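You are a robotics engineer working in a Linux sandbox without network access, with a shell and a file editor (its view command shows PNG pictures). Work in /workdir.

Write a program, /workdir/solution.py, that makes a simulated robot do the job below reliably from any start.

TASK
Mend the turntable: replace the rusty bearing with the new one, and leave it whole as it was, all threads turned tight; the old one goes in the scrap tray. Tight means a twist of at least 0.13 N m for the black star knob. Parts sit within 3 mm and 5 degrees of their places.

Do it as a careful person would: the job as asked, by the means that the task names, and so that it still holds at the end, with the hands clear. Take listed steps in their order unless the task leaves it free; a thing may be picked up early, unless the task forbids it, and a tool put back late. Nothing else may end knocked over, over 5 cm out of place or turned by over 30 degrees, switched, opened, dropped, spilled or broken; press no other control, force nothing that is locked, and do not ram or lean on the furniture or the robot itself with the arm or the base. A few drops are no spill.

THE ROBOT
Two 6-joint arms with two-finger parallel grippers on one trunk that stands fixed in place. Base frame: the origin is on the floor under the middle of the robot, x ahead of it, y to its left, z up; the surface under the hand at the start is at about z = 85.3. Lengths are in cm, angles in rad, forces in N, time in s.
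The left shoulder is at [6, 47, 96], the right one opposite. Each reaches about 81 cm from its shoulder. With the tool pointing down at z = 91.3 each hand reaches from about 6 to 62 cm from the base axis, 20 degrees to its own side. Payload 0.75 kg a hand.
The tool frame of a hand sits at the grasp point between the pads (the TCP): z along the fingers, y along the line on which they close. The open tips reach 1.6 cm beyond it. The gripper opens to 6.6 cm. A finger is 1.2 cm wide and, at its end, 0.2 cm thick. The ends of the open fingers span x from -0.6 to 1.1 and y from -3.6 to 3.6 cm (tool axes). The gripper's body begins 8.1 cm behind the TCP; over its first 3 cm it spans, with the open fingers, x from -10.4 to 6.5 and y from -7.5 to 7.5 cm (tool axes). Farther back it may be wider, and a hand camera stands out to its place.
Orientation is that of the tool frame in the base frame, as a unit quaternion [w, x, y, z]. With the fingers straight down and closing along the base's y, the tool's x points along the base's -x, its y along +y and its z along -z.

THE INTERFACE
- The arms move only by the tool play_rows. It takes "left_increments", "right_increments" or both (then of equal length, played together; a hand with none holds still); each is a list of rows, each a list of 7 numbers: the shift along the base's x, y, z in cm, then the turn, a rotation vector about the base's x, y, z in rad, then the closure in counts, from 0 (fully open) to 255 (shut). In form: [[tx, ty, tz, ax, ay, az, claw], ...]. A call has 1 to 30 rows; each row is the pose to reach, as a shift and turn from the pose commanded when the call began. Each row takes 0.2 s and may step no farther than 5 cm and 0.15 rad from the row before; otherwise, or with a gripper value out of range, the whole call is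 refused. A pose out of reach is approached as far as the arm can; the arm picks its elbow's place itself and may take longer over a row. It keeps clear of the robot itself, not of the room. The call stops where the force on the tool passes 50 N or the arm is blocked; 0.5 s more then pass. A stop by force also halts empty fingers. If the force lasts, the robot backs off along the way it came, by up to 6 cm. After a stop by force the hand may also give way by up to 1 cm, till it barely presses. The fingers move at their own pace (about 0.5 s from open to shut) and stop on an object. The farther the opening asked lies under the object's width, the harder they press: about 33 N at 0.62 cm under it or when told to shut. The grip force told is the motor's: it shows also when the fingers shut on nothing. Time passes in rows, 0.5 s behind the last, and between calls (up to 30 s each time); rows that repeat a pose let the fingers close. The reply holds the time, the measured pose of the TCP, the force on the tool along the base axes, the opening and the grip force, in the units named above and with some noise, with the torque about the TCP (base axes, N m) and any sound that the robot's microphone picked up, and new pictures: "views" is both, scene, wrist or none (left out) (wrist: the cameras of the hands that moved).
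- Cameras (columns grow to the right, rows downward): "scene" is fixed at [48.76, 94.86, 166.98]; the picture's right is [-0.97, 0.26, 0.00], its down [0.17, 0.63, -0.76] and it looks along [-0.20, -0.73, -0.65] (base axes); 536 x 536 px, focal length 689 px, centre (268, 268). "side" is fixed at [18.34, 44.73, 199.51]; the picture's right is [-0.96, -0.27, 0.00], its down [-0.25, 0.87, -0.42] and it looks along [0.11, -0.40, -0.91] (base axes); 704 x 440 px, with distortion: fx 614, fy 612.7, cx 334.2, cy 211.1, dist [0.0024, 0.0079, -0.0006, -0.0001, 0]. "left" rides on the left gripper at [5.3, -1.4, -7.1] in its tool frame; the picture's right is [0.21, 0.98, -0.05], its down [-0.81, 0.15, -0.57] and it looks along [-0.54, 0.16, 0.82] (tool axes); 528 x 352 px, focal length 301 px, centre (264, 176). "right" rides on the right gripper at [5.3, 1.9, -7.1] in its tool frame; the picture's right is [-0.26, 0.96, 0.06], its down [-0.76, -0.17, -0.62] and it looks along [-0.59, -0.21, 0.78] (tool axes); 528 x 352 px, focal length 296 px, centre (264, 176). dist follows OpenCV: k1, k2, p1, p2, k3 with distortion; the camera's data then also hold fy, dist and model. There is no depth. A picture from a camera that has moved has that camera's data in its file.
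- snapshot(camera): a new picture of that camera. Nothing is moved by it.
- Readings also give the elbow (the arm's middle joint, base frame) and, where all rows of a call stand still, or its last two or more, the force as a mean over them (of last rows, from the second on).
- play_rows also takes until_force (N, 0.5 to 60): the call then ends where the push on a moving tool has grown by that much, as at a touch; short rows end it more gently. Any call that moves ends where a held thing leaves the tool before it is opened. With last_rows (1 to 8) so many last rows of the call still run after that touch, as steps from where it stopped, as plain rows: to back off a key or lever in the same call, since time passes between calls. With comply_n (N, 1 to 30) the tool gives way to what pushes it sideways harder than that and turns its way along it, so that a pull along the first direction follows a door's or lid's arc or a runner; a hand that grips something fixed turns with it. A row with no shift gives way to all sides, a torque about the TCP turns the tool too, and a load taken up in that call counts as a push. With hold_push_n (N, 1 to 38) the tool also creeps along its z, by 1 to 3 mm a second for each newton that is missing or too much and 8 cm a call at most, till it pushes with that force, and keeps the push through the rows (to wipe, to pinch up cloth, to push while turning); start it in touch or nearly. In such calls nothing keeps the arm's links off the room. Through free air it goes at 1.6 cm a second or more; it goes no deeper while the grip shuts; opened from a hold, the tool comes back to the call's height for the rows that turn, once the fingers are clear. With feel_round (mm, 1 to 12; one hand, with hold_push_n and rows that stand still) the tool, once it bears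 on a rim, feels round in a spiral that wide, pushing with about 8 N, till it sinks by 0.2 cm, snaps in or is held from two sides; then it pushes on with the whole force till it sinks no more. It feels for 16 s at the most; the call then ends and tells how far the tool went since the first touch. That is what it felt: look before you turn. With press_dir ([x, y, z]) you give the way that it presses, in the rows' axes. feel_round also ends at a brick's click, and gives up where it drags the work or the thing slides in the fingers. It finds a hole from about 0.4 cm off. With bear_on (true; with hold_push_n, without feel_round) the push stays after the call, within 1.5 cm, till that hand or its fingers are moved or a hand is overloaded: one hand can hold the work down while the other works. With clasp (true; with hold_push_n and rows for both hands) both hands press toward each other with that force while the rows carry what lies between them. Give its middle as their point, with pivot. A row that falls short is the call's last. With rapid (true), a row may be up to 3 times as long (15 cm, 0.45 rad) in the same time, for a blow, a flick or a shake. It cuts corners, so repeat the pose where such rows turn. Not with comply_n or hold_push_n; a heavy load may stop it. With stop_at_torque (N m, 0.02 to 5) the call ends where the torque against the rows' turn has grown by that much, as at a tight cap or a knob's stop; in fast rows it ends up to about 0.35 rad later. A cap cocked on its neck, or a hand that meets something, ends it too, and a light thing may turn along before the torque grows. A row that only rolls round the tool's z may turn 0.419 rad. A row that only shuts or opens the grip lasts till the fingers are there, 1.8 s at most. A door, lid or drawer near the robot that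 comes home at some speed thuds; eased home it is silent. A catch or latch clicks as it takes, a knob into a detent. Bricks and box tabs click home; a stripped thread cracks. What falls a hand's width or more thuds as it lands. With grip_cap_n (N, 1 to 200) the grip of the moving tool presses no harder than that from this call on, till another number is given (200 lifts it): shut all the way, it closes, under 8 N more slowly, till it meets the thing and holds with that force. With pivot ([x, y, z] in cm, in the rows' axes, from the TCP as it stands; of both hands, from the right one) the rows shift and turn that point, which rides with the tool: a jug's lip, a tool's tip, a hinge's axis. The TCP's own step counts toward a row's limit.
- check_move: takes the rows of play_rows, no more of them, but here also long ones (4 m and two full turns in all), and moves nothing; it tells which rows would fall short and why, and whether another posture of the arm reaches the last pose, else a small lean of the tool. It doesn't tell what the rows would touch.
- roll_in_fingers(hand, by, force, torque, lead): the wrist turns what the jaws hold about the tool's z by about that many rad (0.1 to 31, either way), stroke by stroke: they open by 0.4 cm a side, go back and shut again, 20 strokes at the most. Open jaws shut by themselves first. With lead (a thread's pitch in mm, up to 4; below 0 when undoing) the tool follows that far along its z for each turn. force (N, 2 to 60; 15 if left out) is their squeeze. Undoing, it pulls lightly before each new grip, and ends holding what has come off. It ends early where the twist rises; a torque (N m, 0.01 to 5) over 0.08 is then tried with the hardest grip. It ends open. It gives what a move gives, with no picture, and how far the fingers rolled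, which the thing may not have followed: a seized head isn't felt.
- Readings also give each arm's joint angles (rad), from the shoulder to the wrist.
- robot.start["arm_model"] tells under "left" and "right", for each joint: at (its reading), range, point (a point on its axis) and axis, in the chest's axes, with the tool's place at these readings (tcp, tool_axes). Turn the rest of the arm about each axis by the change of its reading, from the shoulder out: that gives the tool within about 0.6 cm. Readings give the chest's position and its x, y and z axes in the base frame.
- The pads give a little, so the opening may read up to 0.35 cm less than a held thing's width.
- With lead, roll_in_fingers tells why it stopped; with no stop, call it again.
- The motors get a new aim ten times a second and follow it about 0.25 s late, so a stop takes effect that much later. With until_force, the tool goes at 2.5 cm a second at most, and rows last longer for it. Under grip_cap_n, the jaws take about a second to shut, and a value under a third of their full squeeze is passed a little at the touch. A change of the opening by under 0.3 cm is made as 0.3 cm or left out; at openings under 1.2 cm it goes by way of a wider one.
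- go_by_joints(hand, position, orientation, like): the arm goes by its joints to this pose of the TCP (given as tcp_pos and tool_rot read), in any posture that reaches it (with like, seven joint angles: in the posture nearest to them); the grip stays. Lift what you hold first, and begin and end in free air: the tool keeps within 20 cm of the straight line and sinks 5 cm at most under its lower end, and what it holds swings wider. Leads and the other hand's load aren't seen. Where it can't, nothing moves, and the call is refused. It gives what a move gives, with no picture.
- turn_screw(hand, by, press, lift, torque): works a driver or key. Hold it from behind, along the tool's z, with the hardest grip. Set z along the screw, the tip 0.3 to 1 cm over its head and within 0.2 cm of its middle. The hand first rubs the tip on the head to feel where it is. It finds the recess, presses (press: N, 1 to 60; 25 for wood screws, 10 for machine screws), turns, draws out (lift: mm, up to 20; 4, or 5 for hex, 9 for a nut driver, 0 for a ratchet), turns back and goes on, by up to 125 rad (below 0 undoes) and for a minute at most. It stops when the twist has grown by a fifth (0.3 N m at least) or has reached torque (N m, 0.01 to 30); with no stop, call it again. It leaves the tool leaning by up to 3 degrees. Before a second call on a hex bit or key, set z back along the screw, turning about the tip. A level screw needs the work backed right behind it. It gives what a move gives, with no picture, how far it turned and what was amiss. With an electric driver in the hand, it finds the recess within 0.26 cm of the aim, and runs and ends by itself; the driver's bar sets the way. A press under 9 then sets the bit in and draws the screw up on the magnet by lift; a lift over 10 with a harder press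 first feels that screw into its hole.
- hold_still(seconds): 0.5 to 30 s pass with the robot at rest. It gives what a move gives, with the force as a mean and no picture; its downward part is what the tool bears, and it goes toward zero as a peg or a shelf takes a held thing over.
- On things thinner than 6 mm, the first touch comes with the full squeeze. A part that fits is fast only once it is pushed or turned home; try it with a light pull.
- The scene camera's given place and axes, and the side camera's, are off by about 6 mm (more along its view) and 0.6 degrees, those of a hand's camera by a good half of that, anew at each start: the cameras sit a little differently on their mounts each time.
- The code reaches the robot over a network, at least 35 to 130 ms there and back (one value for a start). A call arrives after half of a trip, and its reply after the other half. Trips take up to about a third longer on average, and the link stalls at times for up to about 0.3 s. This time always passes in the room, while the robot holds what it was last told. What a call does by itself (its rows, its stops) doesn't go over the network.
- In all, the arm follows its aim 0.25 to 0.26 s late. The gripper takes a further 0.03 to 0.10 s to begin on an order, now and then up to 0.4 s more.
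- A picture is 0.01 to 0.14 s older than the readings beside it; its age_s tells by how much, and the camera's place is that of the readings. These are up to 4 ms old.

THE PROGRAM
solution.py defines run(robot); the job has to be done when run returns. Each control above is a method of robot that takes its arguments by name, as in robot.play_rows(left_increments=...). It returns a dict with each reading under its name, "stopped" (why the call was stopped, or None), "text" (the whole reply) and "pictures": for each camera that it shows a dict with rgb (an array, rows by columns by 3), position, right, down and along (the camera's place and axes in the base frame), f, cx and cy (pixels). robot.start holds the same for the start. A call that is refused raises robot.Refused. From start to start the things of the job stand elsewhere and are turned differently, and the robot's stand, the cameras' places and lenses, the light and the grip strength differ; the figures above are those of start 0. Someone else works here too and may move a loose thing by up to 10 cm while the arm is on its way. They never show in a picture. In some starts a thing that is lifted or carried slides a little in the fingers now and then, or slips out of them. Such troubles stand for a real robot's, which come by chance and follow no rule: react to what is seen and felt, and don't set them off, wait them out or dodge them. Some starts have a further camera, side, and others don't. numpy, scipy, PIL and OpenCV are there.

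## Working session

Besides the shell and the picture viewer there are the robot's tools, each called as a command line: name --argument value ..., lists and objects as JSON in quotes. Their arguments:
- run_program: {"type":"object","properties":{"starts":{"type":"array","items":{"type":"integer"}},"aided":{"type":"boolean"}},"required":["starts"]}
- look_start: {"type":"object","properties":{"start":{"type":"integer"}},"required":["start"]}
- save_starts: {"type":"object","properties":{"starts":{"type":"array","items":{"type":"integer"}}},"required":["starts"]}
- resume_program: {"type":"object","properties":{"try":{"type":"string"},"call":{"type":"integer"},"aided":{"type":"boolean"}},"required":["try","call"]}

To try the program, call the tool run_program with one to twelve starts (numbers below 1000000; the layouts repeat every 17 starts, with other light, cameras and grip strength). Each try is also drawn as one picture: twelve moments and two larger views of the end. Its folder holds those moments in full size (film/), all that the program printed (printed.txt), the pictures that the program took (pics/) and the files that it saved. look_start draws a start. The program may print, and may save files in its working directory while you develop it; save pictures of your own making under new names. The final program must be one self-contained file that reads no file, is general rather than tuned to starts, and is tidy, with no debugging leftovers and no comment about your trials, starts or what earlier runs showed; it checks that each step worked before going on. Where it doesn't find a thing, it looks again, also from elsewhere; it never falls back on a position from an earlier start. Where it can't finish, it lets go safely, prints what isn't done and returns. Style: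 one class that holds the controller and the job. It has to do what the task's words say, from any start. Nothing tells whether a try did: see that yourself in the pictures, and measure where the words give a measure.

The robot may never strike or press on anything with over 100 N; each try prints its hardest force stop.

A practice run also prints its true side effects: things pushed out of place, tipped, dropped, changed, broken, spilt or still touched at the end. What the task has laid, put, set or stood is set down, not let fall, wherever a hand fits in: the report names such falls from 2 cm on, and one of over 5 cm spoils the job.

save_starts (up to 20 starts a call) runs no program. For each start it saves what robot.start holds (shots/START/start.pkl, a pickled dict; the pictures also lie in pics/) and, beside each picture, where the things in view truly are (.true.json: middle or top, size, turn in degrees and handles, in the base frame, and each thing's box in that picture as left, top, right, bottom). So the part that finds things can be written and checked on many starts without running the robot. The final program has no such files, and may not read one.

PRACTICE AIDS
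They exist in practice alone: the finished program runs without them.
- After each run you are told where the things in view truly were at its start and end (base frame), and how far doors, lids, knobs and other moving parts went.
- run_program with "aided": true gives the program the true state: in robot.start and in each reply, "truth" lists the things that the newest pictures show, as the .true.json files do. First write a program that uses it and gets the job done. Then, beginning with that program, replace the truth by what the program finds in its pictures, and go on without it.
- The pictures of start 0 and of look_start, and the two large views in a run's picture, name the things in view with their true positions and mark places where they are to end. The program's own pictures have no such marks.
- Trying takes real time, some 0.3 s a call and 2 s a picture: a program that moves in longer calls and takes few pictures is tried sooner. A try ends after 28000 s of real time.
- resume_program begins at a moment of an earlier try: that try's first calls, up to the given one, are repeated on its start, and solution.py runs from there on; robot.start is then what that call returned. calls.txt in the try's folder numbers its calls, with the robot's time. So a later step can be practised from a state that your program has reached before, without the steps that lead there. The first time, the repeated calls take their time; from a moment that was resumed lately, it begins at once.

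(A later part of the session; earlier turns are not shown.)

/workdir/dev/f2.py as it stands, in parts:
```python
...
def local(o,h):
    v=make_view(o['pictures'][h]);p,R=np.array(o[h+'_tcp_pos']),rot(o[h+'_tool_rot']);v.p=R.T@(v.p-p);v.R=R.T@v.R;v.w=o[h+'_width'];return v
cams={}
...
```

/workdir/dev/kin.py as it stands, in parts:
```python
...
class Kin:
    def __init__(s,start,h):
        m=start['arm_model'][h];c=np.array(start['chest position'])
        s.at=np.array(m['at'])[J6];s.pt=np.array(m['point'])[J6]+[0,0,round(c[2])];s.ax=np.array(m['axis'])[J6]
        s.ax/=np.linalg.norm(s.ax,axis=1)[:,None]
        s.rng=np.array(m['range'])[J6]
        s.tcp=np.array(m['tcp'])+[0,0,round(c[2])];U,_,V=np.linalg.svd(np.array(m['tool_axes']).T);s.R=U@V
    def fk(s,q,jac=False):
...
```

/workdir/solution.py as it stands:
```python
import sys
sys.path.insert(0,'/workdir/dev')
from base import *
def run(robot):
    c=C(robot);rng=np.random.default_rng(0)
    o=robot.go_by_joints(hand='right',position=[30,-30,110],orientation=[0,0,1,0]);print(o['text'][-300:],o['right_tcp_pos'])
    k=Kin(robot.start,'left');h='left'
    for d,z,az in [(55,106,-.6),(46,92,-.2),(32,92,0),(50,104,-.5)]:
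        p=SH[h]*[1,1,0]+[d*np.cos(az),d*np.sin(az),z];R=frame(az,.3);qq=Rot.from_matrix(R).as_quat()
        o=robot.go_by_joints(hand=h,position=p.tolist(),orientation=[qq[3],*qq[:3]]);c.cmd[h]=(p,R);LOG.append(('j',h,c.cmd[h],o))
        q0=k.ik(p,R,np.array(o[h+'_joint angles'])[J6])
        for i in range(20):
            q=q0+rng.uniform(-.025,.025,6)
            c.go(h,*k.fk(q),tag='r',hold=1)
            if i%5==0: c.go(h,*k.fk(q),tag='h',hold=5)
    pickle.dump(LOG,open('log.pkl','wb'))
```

```bash
cd /workdir; mkdir -p src
cat > build.py <<'E'
import glob,sys
s=''.join(open(f).read() for f in sorted(glob.glob('/workdir/src/*.py')))
for f in sys.argv[1:]: s+='\n\n'+open(f).read()
open('/workdir/solution.py','w').write(s);compile(s,'solution.py','exec');print(len(s.splitlines()),'lines')
E
cat > src/a_head.py <<'E'
"""Mend the turntable: swap its rusty bearing for the new one and put it together again.

The left hand takes the parts off the spindle and puts them back while the right hand's
camera watches from the side. One Kalman filter holds the places of all parts together with
the errors of the arms and cameras; it is fed with the edges that the pictures show.
Lengths are in cm, angles in rad.
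"""
from types import SimpleNamespace as Record

import cv2
import numpy as np
from numpy.linalg import inv, norm
from scipy.spatial import ConvexHull
from scipy.spatial.transform import Rotation

HANDS = ("left", "right")
JOINTS = [0, 1, 3, 4, 5, 6]            # the readings that belong to moving joints
UP = np.array([0.0, 0.0, 1.0])
BENCH_HEIGHT = 85.3                    # rough; measured in the pictures
OPEN_WIDTH = 6.6
TIP = np.array([0.32, 0.0, 1.55])      # between the fingers' ends, in the tool frame
WRIST = np.array([0.0, 0.0, -20.0])

# A finger in the tool frame, y counted from its pad: its outline as the hand camera sees it,
# and its cross sections (z, half width, inner y, outer y).
FINGER_EDGES = [((1.42, 1.56, -1.53), (0.80, 0.215, 1.55), 20),
                ((0.72, -0.014, 1.55), (-0.08, -0.014, 1.55), 12),
                ((-0.16, -0.014, 1.55), (-1.635, 0.395, -2.53), 20)]
FINGER_SECTIONS = [(1.55, 0.48, 0.0, 0.22), (-3.5, 2.3, 0.5, 2.6), (-8.1, 2.9, 0.9, 3.6)]

# A joint rests off its aim by sag and friction, in rad per cm of the load's lever.
SAG = np.array([0, 0.34, 0.26, 0, 0.2, 0]) * 1e-3
FRICTION = np.array([0, 0.22, 0.19, 0, 0, 0]) * 1e-3
IDLE_FRICTION = np.array([1.2, 0, 0, 1.5, 1.5, 1.5]) * 1e-3

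E
cat > src/b_shapes.py <<'E'
# The parts are bodies of revolution with one common scale, which is measured; z counts from
# a part's foot. solids: (z0, z1, r0, r1); sides: the solids whose flanks show as edges;
# rims: (r, z, kind); seat: the foot's height on the turntable; grip: where the fingers end.
EDGE, TOP, FOOT, LINE = range(4)       # TOP and FOOT rims count only as part of the outline
BEARING = dict(solids=[(0, 1.6, 2.6, 2.6)], sides=[], seat=3.0, grip=0.4, width=5.2,
               rims=[(2.6, 0, FOOT), (2.6, 1.6, EDGE)])
SHAPES = {
    "base": Record(
        solids=[(0, 0.97, 7.5, 7.5), (0.97, 1.54, 7.4, 2.98), (1.54, 2.8, 2.98, 2.98),
                (2.8, 3.0, 2.98, 2.78), (3.0, 13.4, 0.5, 0.5)], sides=[0, 2],
        rims=[(7.5, -0.04, FOOT), (7.49, 0.97, TOP), (2.98, 1.54, EDGE)]),
    "rusty bearing": Record(**BEARING),
    "new bearing": Record(**BEARING),
    "copper ring": Record(
        solids=[(0, 1.4, 2.19, 2.19)], sides=[0], seat=4.6, grip=0.45, width=4.4,
        rims=[(2.19, 0, FOOT), (2.19, 1.4, TOP)]),
    "disc": Record(
        solids=[(0, 0.78, 6.495, 6.495), (0.78, 2.6, 1.985, 1.985)], sides=[0, 1],
        seat=6.0, grip=1.35, width=4.0,
        rims=[(6.495, 0, EDGE), (6.44, 0.78, TOP), (1.985, 2.6, TOP),
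              (3.5, 0.78, LINE), (4.5, 0.78, LINE), (5.5, 0.78, LINE)]),
    "cone": Record(
        solids=[(0.03, 0.96, 2.28, 2.28), (0.96, 2.2, 2.28, 1.36)], sides=[0, 1],
        seat=8.6, grip=0.38, width=4.6,
        rims=[(2.28, 0.03, FOOT), (2.28, 0.96, EDGE), (1.36, 2.2, TOP)]),
    "collar": Record(
        solids=[(0.03, 1.37, 1.285, 1.285)], sides=[0], seat=10.8, grip=0.45, width=2.6,
        rims=[(1.285, 0.03, FOOT), (1.285, 1.37, TOP)]),
    "knob": Record(
        solids=[(0, 1.3, 1.0, 1.0), (1.3, 2.7, 1.55, 1.55)], sides=[0],
        seat=12.3, grip=1.6, width=3.3, rims=[(1.0, 0, FOOT)]),
}
STAR = Record(z=(1.3, 2.7), radius=1.775, waves=(0.225, 0.0), lobes=6)    # the knob's head
STACK = ["rusty bearing", "copper ring", "disc", "cone", "collar", "knob"]


E
cat > src/c_geom.py <<'E'
# ---------------------------------------------------------------- geometry

def turn(vector):
    """The rotation matrix of a rotation vector."""
    return cv2.Rodrigues(np.array(vector, float))[0]


def turn_vector(matrix):
    return Rotation.from_matrix(matrix).as_rotvec()


def pose(place=(0, 0, 0), rotation=np.eye(3)):
    result = np.eye(4)
    result[:3, :3], result[:3, 3] = rotation, place
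    return result


def carry(frame, points):
    """Points given in a frame, in the coordinates of its parent."""
    return np.asarray(points, float) @ frame[:3, :3].T + frame[:3, 3]


def shifted(frame, shift):
    return pose(frame[:3, 3] + shift, frame[:3, :3])


def swung(frame, point, vector):
    """The frame turned about a point by a rotation vector."""
    return pose(point, turn(vector)) @ pose(-point) @ frame


def difference(target, origin):
    """The shift and the rotation vector that lead from one pose to another."""
    return np.r_[target[:3, 3] - origin[:3, 3], turn_vector(target[:3, :3] @ origin[:3, :3].T)]


def unit(vectors):
    return vectors / (norm(vectors, axis=-1, keepdims=True) + 1e-12)


def heading(vector):
    return np.arctan2(vector[1], vector[0])


def level(angle):
    """Level unit vectors with the given headings."""
    return np.stack([np.cos(angle), np.sin(angle), np.zeros_like(angle)], -1)


def wrapped(angle, period=2 * np.pi):
    return (angle + period / 2) % period - period / 2


def tilt(frame):
    return np.arccos(np.clip(frame[2, 2], -1, 1))


def tool_pose(tip, bearing, lean):
    """The tool with its finger ends at tip, pointing down and leaning toward a bearing."""
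    rotation = turn(UP * bearing) @ turn([0, np.pi - lean, 0])
    return pose(tip - rotation @ TIP, rotation)


def forward(arm, angles):
    """The tool's pose at these joint angles, and each joint's twist (as columns)."""
    link, axes, points = np.eye(4), [], []
    for axis, point, angle in zip(arm.axes, arm.points, angles - arm.home):
        axes.append(link[:3, :3] @ axis)
        points.append(carry(link, point))
        rotation = turn(axis * angle)
        link = link @ pose(point - rotation @ point, rotation)
    return link @ arm.tool, np.hstack([np.cross(points, axes), axes]).T


def jacobian(tool, twists):
    return np.vstack([twists[:3] + np.cross(twists[3:].T, tool[:3, 3]).T, twists[3:]])


def inverse(arm, target, angles):
    """The joint angles near the given ones that bring the tool to the target."""
    weights = np.array([1, 1, 1, 20, 20, 20.0])
    for _ in range(40):
        tool, twists = forward(arm, angles)
        miss = difference(target, tool) * weights
        if norm(miss) < 1e-3:
            break
        slope = jacobian(tool, twists) * weights[:, None]
        step = np.linalg.solve(slope.T @ slope + 0.05 * np.eye(6), slope.T @ miss)
        angles = angles + step * min(1, 0.3 / np.abs(step).max())
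    return angles


def joint_lag(arm, angles):
    """How far each joint's aim has to lead it: against gravity, and against friction."""
    lever = jacobian(*forward(arm, angles))[2]
    return SAG * lever, FRICTION * np.abs(lever) + IDLE_FRICTION


def box_corners(xs, ys, zs):
    return np.array([[x, y, z] for x in xs for y in ys for z in zs], float)


def hand_hulls(width):
    """Convex pieces of a hand in its tool frame; the two fingers come first."""
    finger = np.vstack([box_corners((TIP[0] - half, TIP[0] + half), (inner, outer), [z])
                        for z, half, inner, outer in FINGER_SECTIONS]) + [0, width / 2, 0]
    return [finger, finger * [1, -1, 1], box_corners((-4, 4.5), (-7.5, 7.5), (-8, -13)),
            box_corners((-11, 6.5), (-3, 3), (-8, -14)), box_corners((-4, 4), (-4, 4), (-12, -24))]


def star_radius(angle):
    return STAR.radius + sum(size * np.cos(STAR.lobes * (order + 1) * angle)
                             for order, size in enumerate(STAR.waves))


def shape_edges(name, eye):
    """Points, tangents and is-a-line flags on a part's edges as seen from eye (its frame)."""
    shape, points, tangents, lines = SHAPES[name], [], [], []

    def add(point, tangent, keep, line=False):
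        points.append(point[keep])
        tangents.append(tangent[keep])
        lines.append(np.full(keep.sum(), line))

    def add_rim(rim, kind):
        tangent = unit(np.roll(rim, -1, 0) - np.roll(rim, 1, 0))
        flank_seen = (np.cross(tangent, UP) * (eye - rim)).sum(1) > 0
        face_seen = (eye[2] > rim[0, 2]) == (kind == TOP)
        add(rim, tangent, (flank_seen != face_seen) | (kind in (EDGE, LINE)), kind == LINE)

    for radius, z, kind in shape.rims:
        angles = np.linspace(0, 2 * np.pi, int(24 + 12 * radius), endpoint=False)
        add_rim(radius * level(angles) + z * UP, kind)
    if name == "knob":
        angles = np.linspace(0, 2 * np.pi, 96, endpoint=False)
        for z, kind in zip(STAR.z, (FOOT, TOP)):
            add_rim(star_radius(angles)[:, None] * level(angles) + z * UP, kind)
    for z0, z1, r0, r1 in (shape.solids[index] for index in shape.sides):
        slope = (r1 - r0) / (z1 - z0)
        grazing = (r0 + slope * (eye[2] - z0)) / (norm(eye[:2]) + 1e-9)
        rise = np.linspace(0.2, z1 - z0 - 0.2, int(3 + 3 * (z1 - z0)))[:, None]
        for side in (-1, 1) if abs(grazing) < 1 else ():
            outward = level(heading(eye) + side * np.arccos(grazing))
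            along = np.tile(slope * outward + UP, (len(rise), 1))
            add(r0 * outward + z0 * UP + rise * along, along, np.ones(len(rise), bool))
    return np.vstack(points), np.vstack(tangents), np.concatenate(lines)


def behind_shape(name, points, eye, skin=0.03):
    """Which points a part, shrunk by skin, hides from eye (all in the part's frame)."""
    rays = eye - points
    rise = np.where(np.abs(rays[:, 2]) < 1e-6, 1e-6, rays[:, 2])
    hidden = np.zeros(len(points), bool)

    def stretch(z0, z1):
        ends = (np.array([[z0 + skin / 3], [z1 - skin / 3]]) - points[:, 2]) / rise
        return np.maximum(ends.min(0), 0), np.minimum(ends.max(0), 1)

    flat_ray, flat_point = rays[:, :2], points[:, :2]
    for z0, z1, r0, r1 in SHAPES[name].solids:
        near, far = stretch(z0, z1)
        slope = (r1 - r0) / (z1 - z0)
        radius, growth = r0 - skin + slope * (points[:, 2] - z0), slope * rise
        a = (flat_ray ** 2).sum(1) - growth ** 2
        b = (flat_ray * flat_point).sum(1) - radius * growth
        c = (flat_point ** 2).sum(1) - radius ** 2
        middle = np.clip(-b / np.where(np.abs(a) < 1e-9, 1e-9, a), near, far)
        least = np.min([(a * t + 2 * b) * t + c for t in (near, middle, far)], 0)
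        hidden |= (far > near) & (least < 0)
    if name == "knob":
        near, far = stretch(*STAR.z)
        length = norm(flat_ray, axis=1) + 1e-9
        middle = -(flat_ray * flat_point).sum(1) / length ** 2
        near, far = np.maximum(near, middle - 2 / length), np.minimum(far, middle + 2 / length)
        for share in np.linspace(0, 1, 12):
            spot = flat_point + (near + share * (far - near))[:, None] * flat_ray
            hidden |= (far > near) & (norm(spot, axis=1) < star_radius(heading(spot.T)) - skin)
    return hidden


def behind_hull(corners, points, eye, margin):
    """Which points the convex hull of the corners, grown by a margin, hides from eye."""
    planes = ConvexHull(corners).equations
    height = points @ planes[:, :3].T + planes[:, 3] - margin
    climb = (eye - points) @ planes[:, :3].T + 1e-12
    crossing = -height / climb
    enters = np.where(climb < 0, crossing, 0).max(1)
    leaves = np.where(climb > 0, crossing, 1).min(1)
    return np.maximum(enters, 0) < np.minimum(leaves, 1)


# ---------------------------------------------------------------- pictures

def camera_pose(picture):
    axes = np.array([picture["right"], picture["down"], picture["along"]], float).T
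    return pose(picture["position"], Rotation.from_matrix(axes).as_matrix())


def make_view(camera, picture):
    """A picture with its lens data and a copy in which dark tones are spread out."""
    rgb = np.asarray(picture["rgb"], np.uint8)
    tones = cv2.GaussianBlur(16 * np.sqrt(rgb.astype(np.float32) + 8), (0, 0), 0.7)
    return Record(camera=camera, rgb=rgb, tones=tones, pose=camera_pose(picture), grain={},
                  focal=np.array([picture["f"], picture.get("fy", picture["f"])]),
                  centre=np.array([picture["cx"], picture["cy"]]) - 0.5,
                  distortion=picture.get("dist"))


def project(view, points):
    local = (points - view.pose[:3, 3]) @ view.pose[:3, :3]
    flat = local[..., :2] / np.maximum(local[..., 2:], 0.01)
    if view.distortion is not None:
        k1, k2, p1, p2, k3 = view.distortion
        x, y = np.moveaxis(np.clip(flat, -1, 1), -1, 0)
        square = x * x + y * y
        radial = square * (k1 + square * (k2 + square * k3))
        flat = flat + np.stack([x * radial + 2 * p1 * x * y + p2 * (square + 2 * x * x),
                                y * radial + 2 * p2 * x * y + p1 * (square + 2 * y * y)], -1)
    return flat * view.focal + view.centre


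def in_picture(view, pixels, border=4):
    rows, columns = view.rgb.shape[:2]
    return ((pixels >= border) & (pixels < [columns - border, rows - border])).all(-1)


def sample(image, pixels):
    """The image's values at a 2-D array of pixel positions; zero outside."""
    return cv2.remap(image, np.clip(pixels, -9, 9999).astype(np.float32), None, cv2.INTER_LINEAR)


def edge_match(view, pixels, normals, blur):
    """How well the picture's edges run like the model's, for rows of trial positions (-1..1)."""
    if blur not in view.grain:
        smooth = cv2.GaussianBlur(view.tones, (0, 0), min(blur, 1.2))
        dx, dy = cv2.Sobel(smooth, -1, 1, 0) / 8, cv2.Sobel(smooth, -1, 0, 1) / 8
        xx, xy, yy = (dx * dx).sum(2), (dx * dy).sum(2), (dy * dy).sum(2)
        grain = np.dstack([xx - yy, 2 * xy]) / (xx + yy + 25)[..., None]
        view.grain[blur] = cv2.GaussianBlur(grain, (0, 0), blur)
    doubled = np.c_[normals[:, 0] ** 2 - normals[:, 1] ** 2, 2 * normals[:, 0] * normals[:, 1]]
    return np.einsum("tpk,pk->tp", sample(view.grain[blur], pixels), doubled.astype(np.float32))


def find_edges(view, outline, reach):
    """Offsets and strengths of the three best edges along each outline point's normal."""
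    steps = np.arange(-reach - 2, reach + 2.01, 0.5)
    rays = outline.pixels[:, None] + steps[:, None] * outline.normals[:, None]
    sideways = (outline.normals[:, ::-1] * [-1, 1])[:, None]
    tones = sum(sample(view.tones, rays + side * sideways) for side in (-1.2, 0, 1.2)) / 3
    change = tones[:, 4:-2] - tones[:, 2:-4]
    shade = change.mean(2)
    strength = np.sqrt(shade ** 2 + 1.5 * ((change - shade[..., None]) ** 2).sum(2))
    light = tones.mean(2)
    before, middle, after = light[:, :-6], light[:, 3:-3], light[:, 6:]
    strength = np.where(outline.lines[:, None], (before + after) / 2 - middle, strength)
    valid = (np.minimum(before, after) > middle) | ~outline.lines[:, None]
    valid &= in_picture(view, rays[:, 3:-3])
    low, peak, high = strength[:, :-2], strength[:, 1:-1], strength[:, 2:]
    offsets = steps[4:-4] + 0.25 * (high - low) / np.maximum(2 * peak - low - high, 1e-6)
    peak = peak * ((peak >= low) & (peak > high) & valid[:, 1:-1])
    best = np.argsort(-peak, 1)[:, :3]
    peak, offsets = np.take_along_axis(peak, best, 1), np.take_along_axis(offsets, best, 1)
    peak = peak * ((peak > 2) & (peak > 0.35 * peak[:, :1]))
    return np.where(peak > 0, offsets, 99), peak


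def align_roughly(view, outline, spread, random):
    """The likely state, in units of its uncertainty, that lays the outline on the picture.

    spread holds each point's pixel motion per unit; the search is an annealed random one.
    """
    some = np.linspace(0, len(spread) - 1, min(len(spread), 200)).astype(int)
    motion = spread[some].reshape(2 * len(some), -1)
    _, sizes, modes = np.linalg.svd(motion / np.sqrt(len(some)), full_matrices=False)
    modes, sizes = modes[sizes > 0.7], sizes[sizes > 0.7]
    if not len(sizes) or sizes[0] < 1.5:
        return np.zeros(spread.shape[2])
    trials = random.normal(0, 1.5, (int(np.clip(600 * sizes[0], 2000, 15000)), len(sizes)))
    for blur, keep in ((3.0, 200), (3.0, 100), (1.5, 50), (1.5, 20), (1.0, 1)):
        pixels = outline.pixels[some] + (trials @ (modes @ motion.T)).reshape(len(trials), -1, 2)
        score = edge_match(view, pixels, outline.normals[some], blur).mean(1)
        best = trials[np.argsort(0.002 * (trials ** 2).sum(1) - score)[:keep]]
        trials = np.repeat(best, 4000 // keep, 0)
        trials += random.normal(size=trials.shape) * np.minimum(0.7, 0.7 * blur / sizes)
    return best[0] @ modes


E
cat > src/e_class.py <<'E'
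class TurntableRepair:
    """The controller for both arms, what it knows of the bench, and the job."""

    def __init__(self, robot):
        self.robot = robot
        self.random = np.random.default_rng(0)
        self.state, self.covariance = np.ones(1), np.full((1, 1), 0.06 ** 2)
        self.frames, self.arms = {}, {}
        self.known = []                 # the parts whose places are known
        self.add_frame("bench", None, pose(UP * BENCH_HEIGHT), [0, 0, 1.0, 0, 0, 0])
        for hand in HANDS:
            self.add_arm(hand, robot.start)
        self.read(robot.start)
        for arm in self.arms.values():
            arm.aim = arm.angles + joint_lag(arm, arm.angles)[0]
        for camera, picture in robot.start["pictures"].items():
            if camera in HANDS:
                mount = inv(self.where(camera)) @ camera_pose(picture)
                self.add_frame(camera + " camera", camera, mount, [0.32] * 3 + [0.005] * 3)
            else:
                self.add_frame(camera + " camera", None, camera_pose(picture),
                               [0.7] * 3 + [0.01] * 3)
        self.fixed_cameras = [name for name in robot.start["pictures"] if name not in HANDS]
        for name in SHAPES:
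            self.add_frame(name, "bench", pose(), [0] * 6)

    def add_arm(self, hand, start):
        model = start["arm_model"][hand]
        axes = Rotation.from_matrix(np.transpose(start["chest axes"])).as_matrix()
        chest = pose(start["chest position"], axes)
        tool_axes = Rotation.from_matrix(np.transpose(model["tool_axes"])).as_matrix()
        self.arms[hand] = Record(
            home=np.array(model["at"])[JOINTS], limits=np.array(model["range"])[JOINTS],
            points=carry(chest, model["point"])[JOINTS],
            axes=unit(np.array(model["axis"])[JOINTS] @ axes.T),
            tool=chest @ pose(model["tcp"], tool_axes), claw=0,
            errors=self.add_unknowns([0.02, 0.012, 0.012, 0.045, 0.025, 0.035]))
        self.add_frame(hand + " root", None, pose(), [0.3, 0.3, 0.15, 0, 0, 0])
        self.add_frame(hand, hand + " root", pose(), [0] * 6)

    # ------------------------------------------------------------ the filter

    @property
    def scale(self):
        return self.state[0]

    def add_unknowns(self, deviations):
        slots = np.arange(len(deviations)) + len(self.state)
        self.state = np.pad(self.state, (0, len(slots)))
        self.covariance = np.pad(self.covariance, (0, len(slots)))
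        self.covariance[slots, slots] = np.square(deviations)
        return slots

    def add_frame(self, name, parent, local, deviations):
        self.frames[name] = Record(parent=parent, local=local, slots=self.add_unknowns(deviations))

    def put_frame(self, name, parent, local, deviations):
        """Give a frame a new parent and pose, and forget what was measured of it."""
        frame = self.frames[name]
        frame.parent, frame.local = parent, local
        self.state[frame.slots] = 0
        self.covariance[frame.slots] = self.covariance[:, frame.slots] = 0
        self.doubt(name, deviations)

    def hand_frame_to(self, name, parent, deviations):
        """Let a frame ride on another one from now on, from where it is."""
        local = inv(self.where(parent)) @ self.where(name)
        if parent == "base":
            local[:3, 3] /= self.scale
        self.put_frame(name, parent, local, deviations)

    def doubt(self, name, deviations):
        slots = self.frames[name].slots
        self.covariance[slots, slots] += np.square(deviations)

    def locate(self, name):
        """A frame's pose in the base frame, and its twist per unit of each unknown."""
        frame = self.frames[name]
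        parent, twists = (self.locate(frame.parent) if frame.parent
                          else (pose(), np.zeros((6, len(self.state)))))
        if name in HANDS:
            arm = self.arms[name]
            tool, twists[:, arm.errors] = forward(arm, arm.angles + self.state[arm.errors])
            parent = parent @ tool
        axes, change = parent[:3, :3], self.state[frame.slots]
        offset = frame.local[:3, 3]
        if frame.parent == "base":
            twists[:3, 0] += axes @ offset
            offset = offset * self.scale
        result = parent @ pose(offset + change[:3], turn(change[3:]) @ frame.local[:3, :3])
        twists[:3, frame.slots[:3]] = axes
        twists[:, frame.slots[3:]] = np.vstack([np.cross(result[:3, 3], axes.T).T, axes])
        return result, twists

    def where(self, name):
        return self.locate(name)[0]

    def place(self, name):
        return self.where(name)[:3, 3]

    def tip(self, hand):
        return carry(self.where(hand), TIP)

    # ------------------------------------------------------------ seeing

    def robot_hulls(self, camera):
        """The convex pieces of the robot that may stand in a camera's way."""
        hulls = []
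        for hand, arm in self.arms.items():
            tool, pieces = self.where(hand), hand_hulls(arm.width)
            hulls += [carry(tool, piece) for piece in (pieces[:2] if hand == camera else pieces)]
            if hand != camera:
                block = box_corners(*[(-3.5, 3.5)] * 3)
                hulls += [np.vstack([block + arm.elbow, block + end])
                          for end in (arm.points[1], carry(tool, WRIST))]
        return hulls

    def body(self, name):
        """The map from a part's drawing to the base frame."""
        return self.where(name) @ np.diag([self.scale] * 3 + [1])

    def behind_parts(self, view, points, names):
        hidden = np.zeros(len(points), bool)
        for name in names:
            inward = inv(self.body(name))
            hidden |= behind_shape(name, carry(inward, points), carry(inward, view.pose[:3, 3]))
        return hidden

    def edges_of(self, view, name):
        """Edge points, tangents and line flags of a part or of a hand's fingers."""
        if name in HANDS:
            frame, points, tangents = self.where(name), [], []
            for mirror in ([1, 1, 1], [1, -1, 1]):
                for start, end, count in FINGER_EDGES:
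                    line = np.linspace(start, end, count + 2) + [0, self.arms[name].width / 2, 0]
                    points.append((line * mirror)[1:-1])
                    tangents.append(np.diff(line * mirror, axis=0)[1:])
            points, tangents = np.vstack(points), np.vstack(tangents)
            lines = np.zeros(len(points), bool)
        else:
            frame = self.body(name)
            points, tangents, lines = shape_edges(name, carry(inv(frame), view.pose[:3, 3]))
        return carry(frame, points), tangents @ frame[:3, :3].T, lines

    def outline(self, view, names, alone=False):
        """The edges of the named things that a view should show; alone: as if nothing hid them."""
        edges = [self.edges_of(view, name) for name in names]
        owners = np.repeat(np.arange(len(names)), [len(lines) for _, _, lines in edges])
        points, tangents, lines = (np.concatenate(column) for column in zip(*edges))
        pixels = project(view, points)
        seen = in_picture(view, pixels) | alone
        if names[0] not in HANDS:
            seen &= ~self.behind_parts(view, points, names if alone else self.known)
            for hull in [] if alone else self.robot_hulls(view.camera):
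                seen &= ~behind_hull(hull, points, view.pose[:3, 3], 0.15)
        along = unit(project(view, points + 0.01 * tangents) - pixels)
        return Record(points=points[seen], pixels=pixels[seen], lines=lines[seen],
                      normals=along[seen, ::-1] * [-1, 1], owners=owners[seen])

    def pixel_motion(self, view, names, outline):
        """How each outline point moves in the picture per unit of each unknown."""
        points = outline.points
        slope = np.stack([project(view, points + step) - outline.pixels
                          for step in 1e-3 * np.eye(3)], -1) / 1e-3
        per_twist = np.concatenate([slope, np.cross(points[:, None], slope)], -1)
        camera_twists = self.locate(view.camera + " camera")[1]
        motion = np.zeros((len(points), 2, len(self.state)))
        for index, name in enumerate(names):
            own = outline.owners == index
            frame, twists = self.locate(name)
            motion[own] = per_twist[own] @ (twists - camera_twists)
            if name not in HANDS:
                growth = (points[own] - frame[:3, 3]) / self.scale
                motion[own, :, 0] += (slope[own] * growth[:, None]).sum(-1)
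        return motion

    def fit(self, view, names, least=0.45):
        """Update the filter with the named things' edges if enough of them are found.

        Returns the share of edges found: 0 if too few were, None if the things are out of view.
        """
        values, vectors = np.linalg.eigh(self.covariance)
        root = (vectors * np.sqrt(np.abs(values)))[:, values > 1e-12]
        prior, change, share = self.state, np.zeros(root.shape[1]), None
        for reach in (None, 5, 3, 2, 2):
            view.pose = self.where(view.camera + " camera")
            outline = self.outline(view, names)
            if len(outline.points) < 12:
                share = None
                break
            spread = self.pixel_motion(view, names, outline) @ root
            if reach is None:
                change = align_roughly(view, outline, spread, self.random)
            else:
                slope = (spread * outline.normals[..., None]).sum(1)
                offsets, strengths = find_edges(view, outline, reach)
                offsets = offsets + (slope @ change)[:, None]
                for softness in reach / np.array([1.5, 2, 2.5, 3]):
                    misses = offsets - (slope @ change)[:, None]
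                    nearest = np.arange(len(misses)), np.abs(misses).argmin(1)
                    weights = 0.5 * np.minimum(strengths[nearest] / 12, 1)
                    weights /= (1 + (misses[nearest] / softness) ** 2) ** 2
                    information = np.eye(len(change)) + slope.T @ (slope * weights[:, None])
                    change = np.linalg.solve(information, slope.T @ (weights * offsets[nearest]))
                distance = norm(outline.points - view.pose[:3, 3], axis=1)
                close = np.abs(misses[nearest]) < 0.7 + 0.02 * view.focal[0] / distance
                share = np.mean(close & (strengths[nearest] > 3))
            self.state = prior + root @ change
        if share is not None and share >= least:
            self.covariance = root @ np.linalg.solve(information, root.T)
        else:
            self.state, share = prior, share and 0
        view.pose = self.where(view.camera + " camera")
        return share

    def look(self, camera):
        """A new picture, with the camera where the filter has it."""
        view = make_view(camera, self.robot.snapshot(camera=camera)["pictures"][camera])
        view.pose = self.where(camera + " camera")
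        return view

E
cat > src/g_move.py <<'E'
    # ------------------------------------------------------------ moving

    def read(self, reply):
        for hand, arm in self.arms.items():
            rotation = Rotation.from_quat(np.roll(reply[hand + "_tool_rot"], -1)).as_matrix()
            angles = np.array(reply[hand + "_joint angles"], float)[JOINTS]
            by_joints = forward(arm, angles)[0][:3, :3]
            rotation = turn(turn_vector(by_joints @ rotation.T) / 2) @ rotation
            arm.angles = inverse(arm, pose(reply[hand + "_tcp_pos"], rotation), angles)
            arm.width, arm.elbow = reply[hand + "_width"], np.array(reply[hand + "_elbow"])
            arm.twist = reply[hand + "_moment"][2]

    def play(self, hand, aims, **options):
        """Send the joints through these aims, a row each. Returns why it stopped, if it did."""
        arm = self.arms[hand]
        for first in range(0, len(aims), 30):
            batch, before = aims[first:first + 30], arm.angles
            origin = forward(arm, arm.aim)[0]
            rows = [difference(forward(arm, aim)[0], origin).tolist() + [arm.claw] for aim in batch]
            reply = self.robot.play_rows(**{hand + "_increments": rows}, **options)
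            self.read(reply)
            arm.aim = batch[-1]
            drift = 0.0005 + 0.002 * min(norm(arm.angles - before), 1)
            self.covariance[arm.errors, arm.errors] += (drift * np.array([.4, .4, .4, 1, 1, 1])) ** 2
            self.put_frame(hand, hand + " root", pose(), [0.02] * 3 + [0.001] * 3)
            if reply["stopped"]:
                arm.aim = arm.angles + joint_lag(arm, arm.angles)[0]
                return reply["stopped"]
        return None

    def joints_for(self, hand, target, near):
        """The joint readings at which the tool truly has the target pose."""
        arm = self.arms[hand]
        errors = self.state[arm.errors]
        return inverse(arm, inv(self.where(hand + " root")) @ target, near + errors) - errors

    def move(self, hand, *targets, step=2.5, touching=False):
        """Go through the poses in straight lines, leading each joint by its sag and friction.

        In free air, what the joints are then still off by corrects the estimate of their aim.
        """
        arm = self.arms[hand]
        origin, angles, aims = self.where(hand), arm.angles, []
        sag, friction = joint_lag(arm, angles)
        lead = np.clip((arm.aim - angles - sag) / friction, -1, 1)
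        for target in targets:
            way = difference(target, origin)
            count = int(max(norm(way[:3]) / step, norm(way[3:]) / 0.09)) + 1
            for part in np.outer(np.arange(1, count + 1) / count, way):
                between = pose(origin[:3, 3] + part[:3], turn(part[3:]) @ origin[:3, :3])
                previous, angles = angles, self.joints_for(hand, between, angles)
                sag, friction = joint_lag(arm, angles)
                lead = np.clip(lead + (angles - previous) / 0.001, -1, 1)
                aims.append(angles + sag + friction * lead)
            origin = target
        stopped = self.play(hand, aims + aims[-1:])
        if not (touching or stopped):
            arm.aim = arm.angles + sag + np.clip(arm.aim - arm.angles - sag, -friction, friction)
        return stopped

    def settle(self, hand, target, sideways=0.06, upright=0.15):
        """Move in free air, and correct until the finger ends are this near to the target's."""
        for _ in range(6):
            miss = carry(target, TIP) - self.tip(hand)
            twisted = norm(difference(target, self.where(hand))[3:])
            if norm(miss[:2]) < sideways and abs(miss[2]) < upright and twisted < 0.03:
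                break
            self.move(hand, target)

    def set_fingers(self, hand, width):
        arm = self.arms[hand]
        arm.claw = int(np.clip(255 * (1 - width / OPEN_WIDTH), 0, 255))
        self.play(hand, [arm.aim] * 3)

    def bearing_from(self, hand, point):
        return heading(point - self.arms[hand].points[1])

E
cat > src/z_run.py <<'E'

def run(robot):
    TurntableRepair(robot).run()
E
cat > dev/dbg.py <<'E'
import pickle as _pk, os as _os, traceback as _tb
np.set_printoptions(precision=2,suppress=True,linewidth=200)
_TN={'base':'turntable base','rusty bearing':'rusty bearing','new bearing':'new bearing','copper ring':'copper earth ring','disc':'aluminium turntable disc','cone':'centring cone','collar':'brass collar','knob':'black star knob','tray':'scrap tray'}
_LOGF=open('dbg.txt','w')
def log(*a): print(*[round(float(x),3) if isinstance(x,(float,np.floating)) else x for x in a],file=_LOGF,flush=True)
class _Rob:
    def __init__(s,r,n=0): s._r=r;s.start=r.start;s.Refused=r.Refused;s.n=n;s.T={};s.last=r.start;s.note(r.start);s.calls=[]
    def note(s,o):
        t=o.get('truth')
        if t:
            for x in (t['things'] if isinstance(t,dict) else t): s.T[x['name']]=dict(x,n=s.n)
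    def __getattr__(s,name):
        def f(**k):
            o=getattr(s._r,name)(**k);s.n+=1;s.note(o)
            if 'clock' in o: s.last=o
            s.calls.append((s.n,name,k,{a:b for a,b in o.items() if a!='pictures'}))
            ex=[l for l in o['text'].splitlines() if not l.startswith(('left_','right_','chest','clock','taken','left joints','right joints'))]
            if o.get('stopped') or ex: log('  !!',s.n,name,o.get('stopped'),ex)
            return o
        return f
class Dbg(TurntableRepair):
    def __init__(s,robot):
        super().__init__(_Rob(robot));_os.makedirs('o',exist_ok=True);s.nfit=0;s.fits=[]
    def tr(s,name):
        t=s.robot.T.get(_TN[name])
        return t and Record(p=np.r_[t['centre'][:2],t['foot_top_z'][0]],c=np.array(t['centre']),yaw=t['yaw'],tilt=t['tilt'],age=s.robot.n-t['n'])
    def save(s,tag):
        _pk.dump((s.robot.n,{k:v for k,v in s.__dict__.items() if k not in('robot','fits')}),open('ck_%d.pkl'%s.robot.n,'wb'));log('== CK',s.robot.n,tag,'t',s.robot.last['clock'])
    @classmethod
    def load(c,robot,f):
        s=c.__new__(c);n,d=_pk.load(open(f,'rb'));s.__dict__.update(d);s.robot=_Rob(robot,n);_os.makedirs('o',exist_ok=True);s.fits=[];return s
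    def fit(s,view,names,*a,**k):
        b=s.place(names[-1]).copy();pre=_pk.dumps({k:v for k,v in s.__dict__.items() if k in('state','covariance','frames','arms','known')})
        r=super().fit(view,names,*a,**k);s.nfit+=1;n=names[-1];t=n in _TN and s.tr(n)
        log(' fit',s.nfit,'@%d'%s.robot.n,view.camera,'+'.join(x[:6] for x in names) if len(names)<3 else 'stack',r,s.place(n),'d',s.place(n)-b,'tilt %.1f'%np.degrees(tilt(s.where(n))),*(['T',t.p,t.tilt,'age %d'%t.age] if t else []))
        im=cv2.resize(view.rgb[...,::-1],None,fx=2,fy=2,interpolation=cv2.INTER_CUBIC)
        for u in s.outline(view,names).pixels: cv2.circle(im,tuple(np.round((u*2+.5)*8).astype(int).tolist()),9,(0,255,0) if r else (0,0,255),-1,cv2.LINE_AA,3)
        cv2.imwrite('o/%03d.jpg'%s.nfit,im)
        post=_pk.dumps({k:v for k,v in s.__dict__.items() if k in('state','frames','arms','known')})
        s.fits.append((s.nfit,names,r,pre,post,{k:v for k,v in view.__dict__.items() if k in('camera','rgb','pose','focal','centre','distortion')}))
        return r
    def finish(s):
        _pk.dump(s.robot.calls,open('calls.pkl','wb'));_pk.dump(s.fits,open('fits.pkl','wb'))
E
cat > dev/x1.py <<'E'
def run(robot):
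    s=Dbg(robot)
    try: job(s)
    except Exception: print(_tb.format_exc())
    s.finish()
def job(s):
    st=s.robot.start
    s.put_frame('base','bench',pose(s.tr('base').p*[1,1,0]+[.7,-.5,0]),[1.5,1.5,0,0,0,0])
    for n in STACK: s.put_frame(n,'base',pose(UP*SHAPES[n].seat),[.01,.01,0,0,0,0])
    s.known=['base']+STACK;R=s.known[:-1]
    for c in s.fixed_cameras: s.fit(make_view(c,st['pictures'][c]),R)
    for h in HANDS: s.fit(make_view(h,st['pictures'][h]),[h])
    for h,V in (('left',[(17,25,0,0)]),('right',[(22,20,.3,0),(16,13,.7,0)]),('left',[(11,19,0,-.7),(12,12,.5,0),(7,20,0.1,0)])):
        for b,z,l,a in V:
            k=s.place('base');az=s.bearing_from(h,k)+a
            s.move(h,tool_pose(k-level(az)*b+UP*z,az,l));v=s.look(h);s.fit(v,[h]);s.fit(v,R)
            log(s.place('base'),s.tr('base').p,s.scale,np.degrees(s.state[s.arms[h].errors]))
    best=[]
    for a in np.arange(0,60,5):
        s.put_frame('knob','base',pose(UP*12.4,turn(UP*np.radians(a))),[.02,.02,.15,0,0,.1]);o=s.outline(v,['knob'])
        best.append((edge_match(v,o.pixels[None],o.normals,1.5).mean(),a))
    s.put_frame('knob','base',pose(UP*12.4,turn(UP*np.radians(max(best)[1]))),[.02,.02,.15,0,0,.1]);s.fit(v,['knob'],.2)
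    s.save('cal');h='left';az=s.bearing_from(h,s.place('base'))
    for i in range(24):
        K=s.where('knob');yaw=heading(K[:3,0]);log('yaw',np.degrees(yaw)%60,s.tr('knob').yaw%60)
        a0=az-1.0+wrapped(yaw-(az-1.0),np.pi/3);g=K[:3,3]+UP*1.6*s.scale;T=tool_pose(g,a0,.25)
        if i==0: s.move(h,shifted(T,UP*3))
        s.move(h,T);n=s.robot.n;s.settle(h,T,.1);log('settle',s.robot.n-n,s.tip(h)-g)
        s.doubt('knob',[.01,.01,.06,0,0,.1]);s.fit(s.look(h),['knob'],.2)
        if i%3==0: v=s.look('right');s.fit(v,R);s.fit(v,['knob'],.2)
        s.set_fingers(h,0);log('grip',s.arms[h].width,s.robot.last['left_grasp_force'],s.tip(h)-g,s.tr('knob'))
        d=az+1.0-a0
        s.move(h,swung(T,g,UP*d),touching=True);log('turned',np.degrees(d),s.arms[h].width,s.arms[h].twist,s.tip(h)-g,s.tr('knob'),s.tr('base'))
        s.save('stroke')
        if s.tr('knob').p[2]>s.tr('base').p[2]+13.3*s.scale: break
        s.put_frame('knob','base',pose((inv(s.where('base'))@s.where('knob'))[:3,3]/s.scale+UP*.06,turn(UP*(a0+d))),[.02,.02,.1,0,0,.05])
        s.set_fingers(h,5.6)
E
python3 build.py dev/dbg.py dev/x1.py
```

```text
743 lines
```

run_program --starts '[7]' --aided true

```text
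start 7: the program ran to its end; ended at 346 s after 148 calls; force stops 0; side effects: tt knob is still touched; picture: runs/006_start7/film.png
truly, at the start (base frame, cm): turntable base middle [45.4, 13.5, 91.7], turned -95.0 degrees; new bearing middle [42.1, 36.7, 85.8], turned 1.0 degrees; aluminium turntable disc middle [45.4, 13.5, 92.3], turned -95.0 degrees; centring cone middle [45.4, 13.5, 94.7], turned -95.0 degrees; brass collar middle [45.4, 13.5, 96.5], turned -95.0 degrees; black star knob middle [45.4, 13.5, 98.8], turned 147.0 degrees; scrap top [40.0, -7.4, 85.4], turned -90.0 degrees; scrap tray middle [40.0, -7.4, 86.3], turned -90.0 degrees; second bench drawer middle [38.3, -10.6, 71.1], slid to 5.07 (shut 0.0, open 36.0)
truly, at the end (base frame, cm): turntable base middle [45.7, 13.4, 91.7], turned -96.0 degrees; new bearing middle [42.1, 36.7, 85.8], turned 1.0 degrees; aluminium turntable disc middle [45.7, 13.4, 92.3], turned -96.0 degrees; centring cone middle [45.7, 13.4, 94.7], turned -96.0 degrees; brass collar middle [45.7, 13.4, 96.5], turned -96.0 degrees; black star knob middle [45.2, 12.7, 99.8], turned 17.0 degrees; rusty bearing middle [45.7, 13.4, 88.8], turned -96.0 degrees; scrap top [40.0, -7.4, 85.4], turned -90.0 degrees; scrap tray middle [40.0, -7.4, 86.3], turned -90.0 degrees; second bench drawer middle [38.3, -10.6, 71.1], slid to 5.07 (shut 0.0, open 36.0); pen cap middle [73.3, 20.7, 89.3], turned 83.0 degrees; fineliner pen middle [78.3, 20.5, 89.1], turned 83.0 degrees; pine drawing board middle [83.2, 5.2, 86.6], turned -95.0 degrees; part-used welding rod middle [79.7, 31.0, 85.2], turned -172.0 degrees; stapled sketch pad middle [84.2, 4.3, 88.5], turned -95.0 degrees; rusty pry bar middle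 [76.8, 52.2, 89.5], turned -75.0 degrees
truly, parts that move: second bench drawer slides from 0 (shut) to 360 (open) mm: 50.7 at the start, 50.7 to 50.7 on the way, 50.7 at the end
```

```bash
cd /workdir; D=$(ls -d runs/006*); head -42 $D/dbg.txt | cut -c1-200; grep turned $D/dbg.txt | sed 's/namespace//g; s/array//g; s/c=([^)]*),//g' | cut -c1-170
```

```text
 fit 1 @0 scene stack 0.95 [45.7  13.74 95.74] d [-0.4   0.74 -0.36] tilt 0.0 T [45.4 13.5 95.8] 0 age 0
 fit 2 @0 side stack 0.965 [45.26 13.42 95.75] d [-0.44 -0.31  0.01] tilt 0.0 T [45.4 13.5 95.8] 0 age 0
 fit 3 @0 left left 0.971 [ 28.83  20.61 112.69] d [0. 0. 0.] tilt 179.2
 fit 4 @0 right right 1.0 [ 28.44  -4.95 112.5 ] d [-0. -0.  0.] tilt 179.0
 fit 5 @2 left left 1.0 [ 32.58  24.11 111.44] d [-0.  0. -0.] tilt 179.5
 fit 6 @2 left stack 0.909 [45.33 13.46 95.97] d [0.07 0.03 0.21] tilt 0.0 T [45.4 13.5 95.8] 0 age 0
[45.33 13.46 85.25] [45.4 13.5 85. ] 0.992 [ 0.06 -0.03 -0.04 -0.44 -0.74 -0.04]
 fit 7 @4 right right 1.0 [ 33.3   -5.07 106.81] d [ 0.  0. -0.] tilt 163.1
 fit 8 @4 right stack 0.858 [45.28 13.52 96.04] d [-0.05  0.06  0.08] tilt 0.0 T [45.4 13.5 95.8] 0 age 0
[45.28 13.52 85.33] [45.4 13.5 85. ] 0.992 [-0.65 -0.17 -0.2   0.75 -1.22  0.88]
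 fit 9 @6 right right 0.951 [36.37 -0.77 99.83] d [-0.01  0.   -0.  ] tilt 139.6
 fit 10 @6 right stack 0.881 [45.43 13.5  95.92] d [ 0.15 -0.01 -0.12] tilt 0.0 T [45.4 13.5 95.8] 0 age 0
[45.43 13.5  85.2 ] [45.4 13.5 85. ] 0.993 [ 0.55 -0.14 -0.06 -0.35 -1.43  4.3 ]
 fit 11 @8 left left 0.99 [ 43.61  24.33 105.76] d [-0.01  0.   -0.  ] tilt 179.6
 fit 12 @8 left stack 0.902 [45.5  13.5  95.88] d [ 0.08 -0.01 -0.04] tilt 0.0 T [45.4 13.5 95.8] 0 age 0
[45.5  13.5  85.14] [45.4 13.5 85. ] 0.994 [ 0.38  0.08 -0.03 -0.53 -0.78  1.21]
 fit 13 @10 left left 0.99 [36.19 21.5  98.81] d [-0.  0. -0.] tilt 151.2
 fit 14 @10 left stack 0.83 [45.6  13.46 95.8 ] d [ 0.1  -0.05 -0.08] tilt 0.0 T [45.4 13.5 95.8] 0 age 0
[45.6  13.46 85.05] [45.4 13.5 85. ] 0.995 [ 0.38  0.15  0.02 -0.52 -1.09  1.51]
 fit 15 @12 left left 1.0 [ 40.42  17.93 106.65] d [-0. -0. -0.] tilt 174.1
 fit 16 @12 left stack 0.882 [45.65 13.43 95.79] d [ 0.05 -0.03 -0.  ] tilt 0.0 T [45.4 13.5 95.8] 0 age 0
[45.65 13.43 85.03] [45.4 13.5 85. ] 0.996 [ 0.4   0.29 -0.09 -0.52 -1.03  1.55]
 fit 17 @12 left knob 0.612 [45.65 13.43 97.2 ] d [-0.    0.01 -0.19] tilt 0.0 T [45.4 13.5 97.4] 0 age 0
== CK 12 cal t 16.9
yaw 27.319 27.0
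settle 0 [0.   0.03 0.1 ]
 fit 18 @15 left knob 0.542 [45.66 13.43 97.2 ] d [ 0.01 -0.01  0.  ] tilt 0.0 T [45.4 13.5 97.4] 0 age 0
 fit 19 @16 right stack 0.888 [45.65 13.43 95.79] d [-0.01  0.    0.01] tilt 0.0 T [45.4 13.5 95.8] 0 age 0
 fit 20 @16 right knob 0.608 [45.66 13.43 97.19] d [ 0.01 -0.   -0.02] tilt 0.0 T [45.4 13.5 97.4] 0 age 0
grip 3.34 32.7 [-0.01  0.    0.08] namespace(p=array([45.4, 13.5, 97.4]), c=array([45.4, 13.5, 98.8]), yaw=147.0, tilt=0, age=0)
turned 109.735 3.34 -0.13 [0.02 0.   0.13] namespace(p=array([45.4, 13.5, 97.5]), c=array([45.4, 13.5, 98.8]), yaw=-104.0, tilt=0, age=0) namespace(p=array([45.4, 13.5, 85. ]), c=array([45.4, 13.5, 91
== CK 18 stroke t 28.6
yaw 17.053 16.0
settle 6 [-0.04  0.02  0.01]
 fit 21 @27 left knob 0.608 [45.66 13.42 97.16] d [ 0.   -0.01 -0.09] tilt 0.0 T [45.4 13.5 97.5] 0 age 0
grip 3.36 33.5 [0.01 0.2  0.24] namespace(p=array([45.4, 13.5, 97.5]), c=array([45.4, 13.5, 98.8]), yaw=-103.0, tilt=0, age=0)
turned 120.0 3.36 -0.13 [0.   0.23 0.32] namespace(p=array([45.4, 13.5, 97.5]), c=array([45.4, 13.5, 98.9]), yaw=17.0, tilt=0, age=0) namespace(p=array([45.4, 13.5, 85. ]), c=array([45.4, 13.5, 91.7])
== CK 29 stroke t 49.8
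yaw 17.053 18.0
settle 1 [-0.02  0.04 -0.01]
 fit 22 @33 left knob 0.688 [45.67 13.42 97.16] d [ 0.   -0.01 -0.06] tilt 0.0 T [45.4 13.5 97.5] 0 age 0
grip 3.36 33.0 [-0.03  0.12  0.05] namespace(p=array([45.4, 13.5, 97.5]), c=array([45.4, 13.5, 98.9]), yaw=17.0, tilt=0, age=0)
turned 109.735 3.34 -0.13 [0.02 0.   0.13] (p=([45.4, 13.5, 97.5]),  yaw=-104.0, tilt=0, age=0) (p=([45.4, 13.5, 85. ]),  yaw=-95.0, tilt=0, age=0)
turned 120.0 3.36 -0.13 [0.   0.23 0.32] (p=([45.4, 13.5, 97.5]),  yaw=17.0, tilt=0, age=0) (p=([45.4, 13.5, 85. ]),  yaw=-95.0, tilt=0, age=0)
turned 120.0 3.36 -0.1 [0.23 0.32 0.15] (p=([45.4, 13.5, 97.5]),  yaw=138.0, tilt=0, age=0) (p=([45.4, 13.5, 85. ]),  yaw=-95.0, tilt=0, age=0)
turned 120.0 3.36 -0.09 [0.34 0.4  0.13] (p=([45.4, 13.5, 97.6]),  yaw=-102.0, tilt=0, age=0) (p=([45.4, 13.5, 85. ]),  yaw=-95.0, tilt=0, age=0)
turned 120.0 3.34 -0.14 [0.32 0.42 0.12] (p=([45.4, 13.5, 97.6]),  yaw=16.0, tilt=0, age=0) (p=([45.4, 13.5, 85. ]),  yaw=-95.0, tilt=0, age=0)
turned 120.0 3.34 -0.1 [0.33 0.48 0.01] (p=([45.5, 13.5, 97.7]),  yaw=137.0, tilt=0, age=0) (p=([45.5, 13.5, 85. ]),  yaw=-95.0, tilt=0, age=0)
turned 120.0 3.34 -0.12 [0.38 0.51 0.21] (p=([45.5, 13.5, 97.7]),  yaw=-104.0, tilt=0, age=0) (p=([45.5, 13.5, 85. ]),  yaw=-95.0, tilt=0, age=0)
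turned 120.0 3.34 -0.12 [0.43 0.52 0.12] (p=([45.5, 13.5, 97.7]),  yaw=15.0, tilt=0, age=0) (p=([45.5, 13.5, 85. ]),  yaw=-95.0, tilt=0, age=0)
turned 120.0 3.36 -0.05 [0.36 0.46 0.03] (p=([45.5, 13.5, 97.8]),  yaw=136.0, tilt=0, age=0) (p=([45.5, 13.5, 85. ]),  yaw=-95.0, tilt=0, age=0)
turned 120.0 3.34 -0.12 [0.47 0.5  0.1 ] (p=([45.6, 13.5, 97.8]),  yaw=-104.0, tilt=0, age=0) (p=([45.6, 13.5, 85. ]),  yaw=-95.0, tilt=0, age=0)
turned 120.0 3.34 -0.09 [0.44 0.5  0.1 ] (p=([45.6, 13.5, 97.9]),  yaw=15.0, tilt=0, age=0) (p=([45.6, 13.4, 85. ]),  yaw=-95.0, tilt=0, age=0)
turned 120.0 3.38 -0.13 [0.39 0.52 0.11] (p=([45.6, 13.4, 97.9]),  yaw=135.0, tilt=0, age=0) (p=([45.6, 13.4, 85. ]),  yaw=-95.0, tilt=0, age=0)
turned 120.0 3.34 -0.12 [ 0.31  0.61 -0.06] (p=([45.5, 13.5, 98. ]),  yaw=-105.0, tilt=0, age=0) (p=([45.5, 13.5, 85. ]),  yaw=-96.0, tilt=0, age=0)
turned 120.0 3.34 -0.13 [0.55 0.54 0.16] (p=([45.6, 13.5, 98. ]),  yaw=16.0, tilt=0, age=0) (p=([45.6, 13.5, 85. ]),  yaw=-96.0, tilt=0, age=0)
turned 120.0 3.36 -0.09 [0.34 0.54 0.02] (p=([45.6, 13.5, 98. ]),  yaw=135.0, tilt=0, age=0) (p=([45.6, 13.5, 85. ]),  yaw=-96.0, tilt=0, age=0)
turned 120.0 3.36 -0.09 [0.43 0.53 0.24] (p=([45.6, 13.5, 98.1]),  yaw=-106.0, tilt=0, age=0) (p=([45.6, 13.5, 85. ]),  yaw=-96.0, tilt=0, age=0)
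turned 120.0 3.34 -0.05 [0.42 0.49 0.07] (p=([45.6, 13.4, 98.1]),  yaw=16.0, tilt=1, age=0) (p=([45.6, 13.5, 85. ]),  yaw=-96.0, tilt=0, age=0)
turned 120.0 3.34 -0.04 [0.4  0.5  0.19] (p=([45.6, 13.4, 98.1]),  yaw=137.0, tilt=1, age=0) (p=([45.6, 13.4, 85. ]),  yaw=-96.0, tilt=0, age=0)
turned 120.0 3.34 -0.04 [0.42 0.5  0.06] (p=([45.7, 13.4, 98.1]),  yaw=-103.0, tilt=0, age=0) (p=([45.7, 13.4, 85. ]),  yaw=-96.0, tilt=0, age=0)
turned 120.0 3.34 -0.02 [-0.07 -0.13  0.54] (p=([45.2, 12.7, 98.4]),  yaw=17.0, tilt=1, age=0) (p=([45.7, 13.4, 85. ]),  yaw=-96.0, tilt=0, age=0)
```

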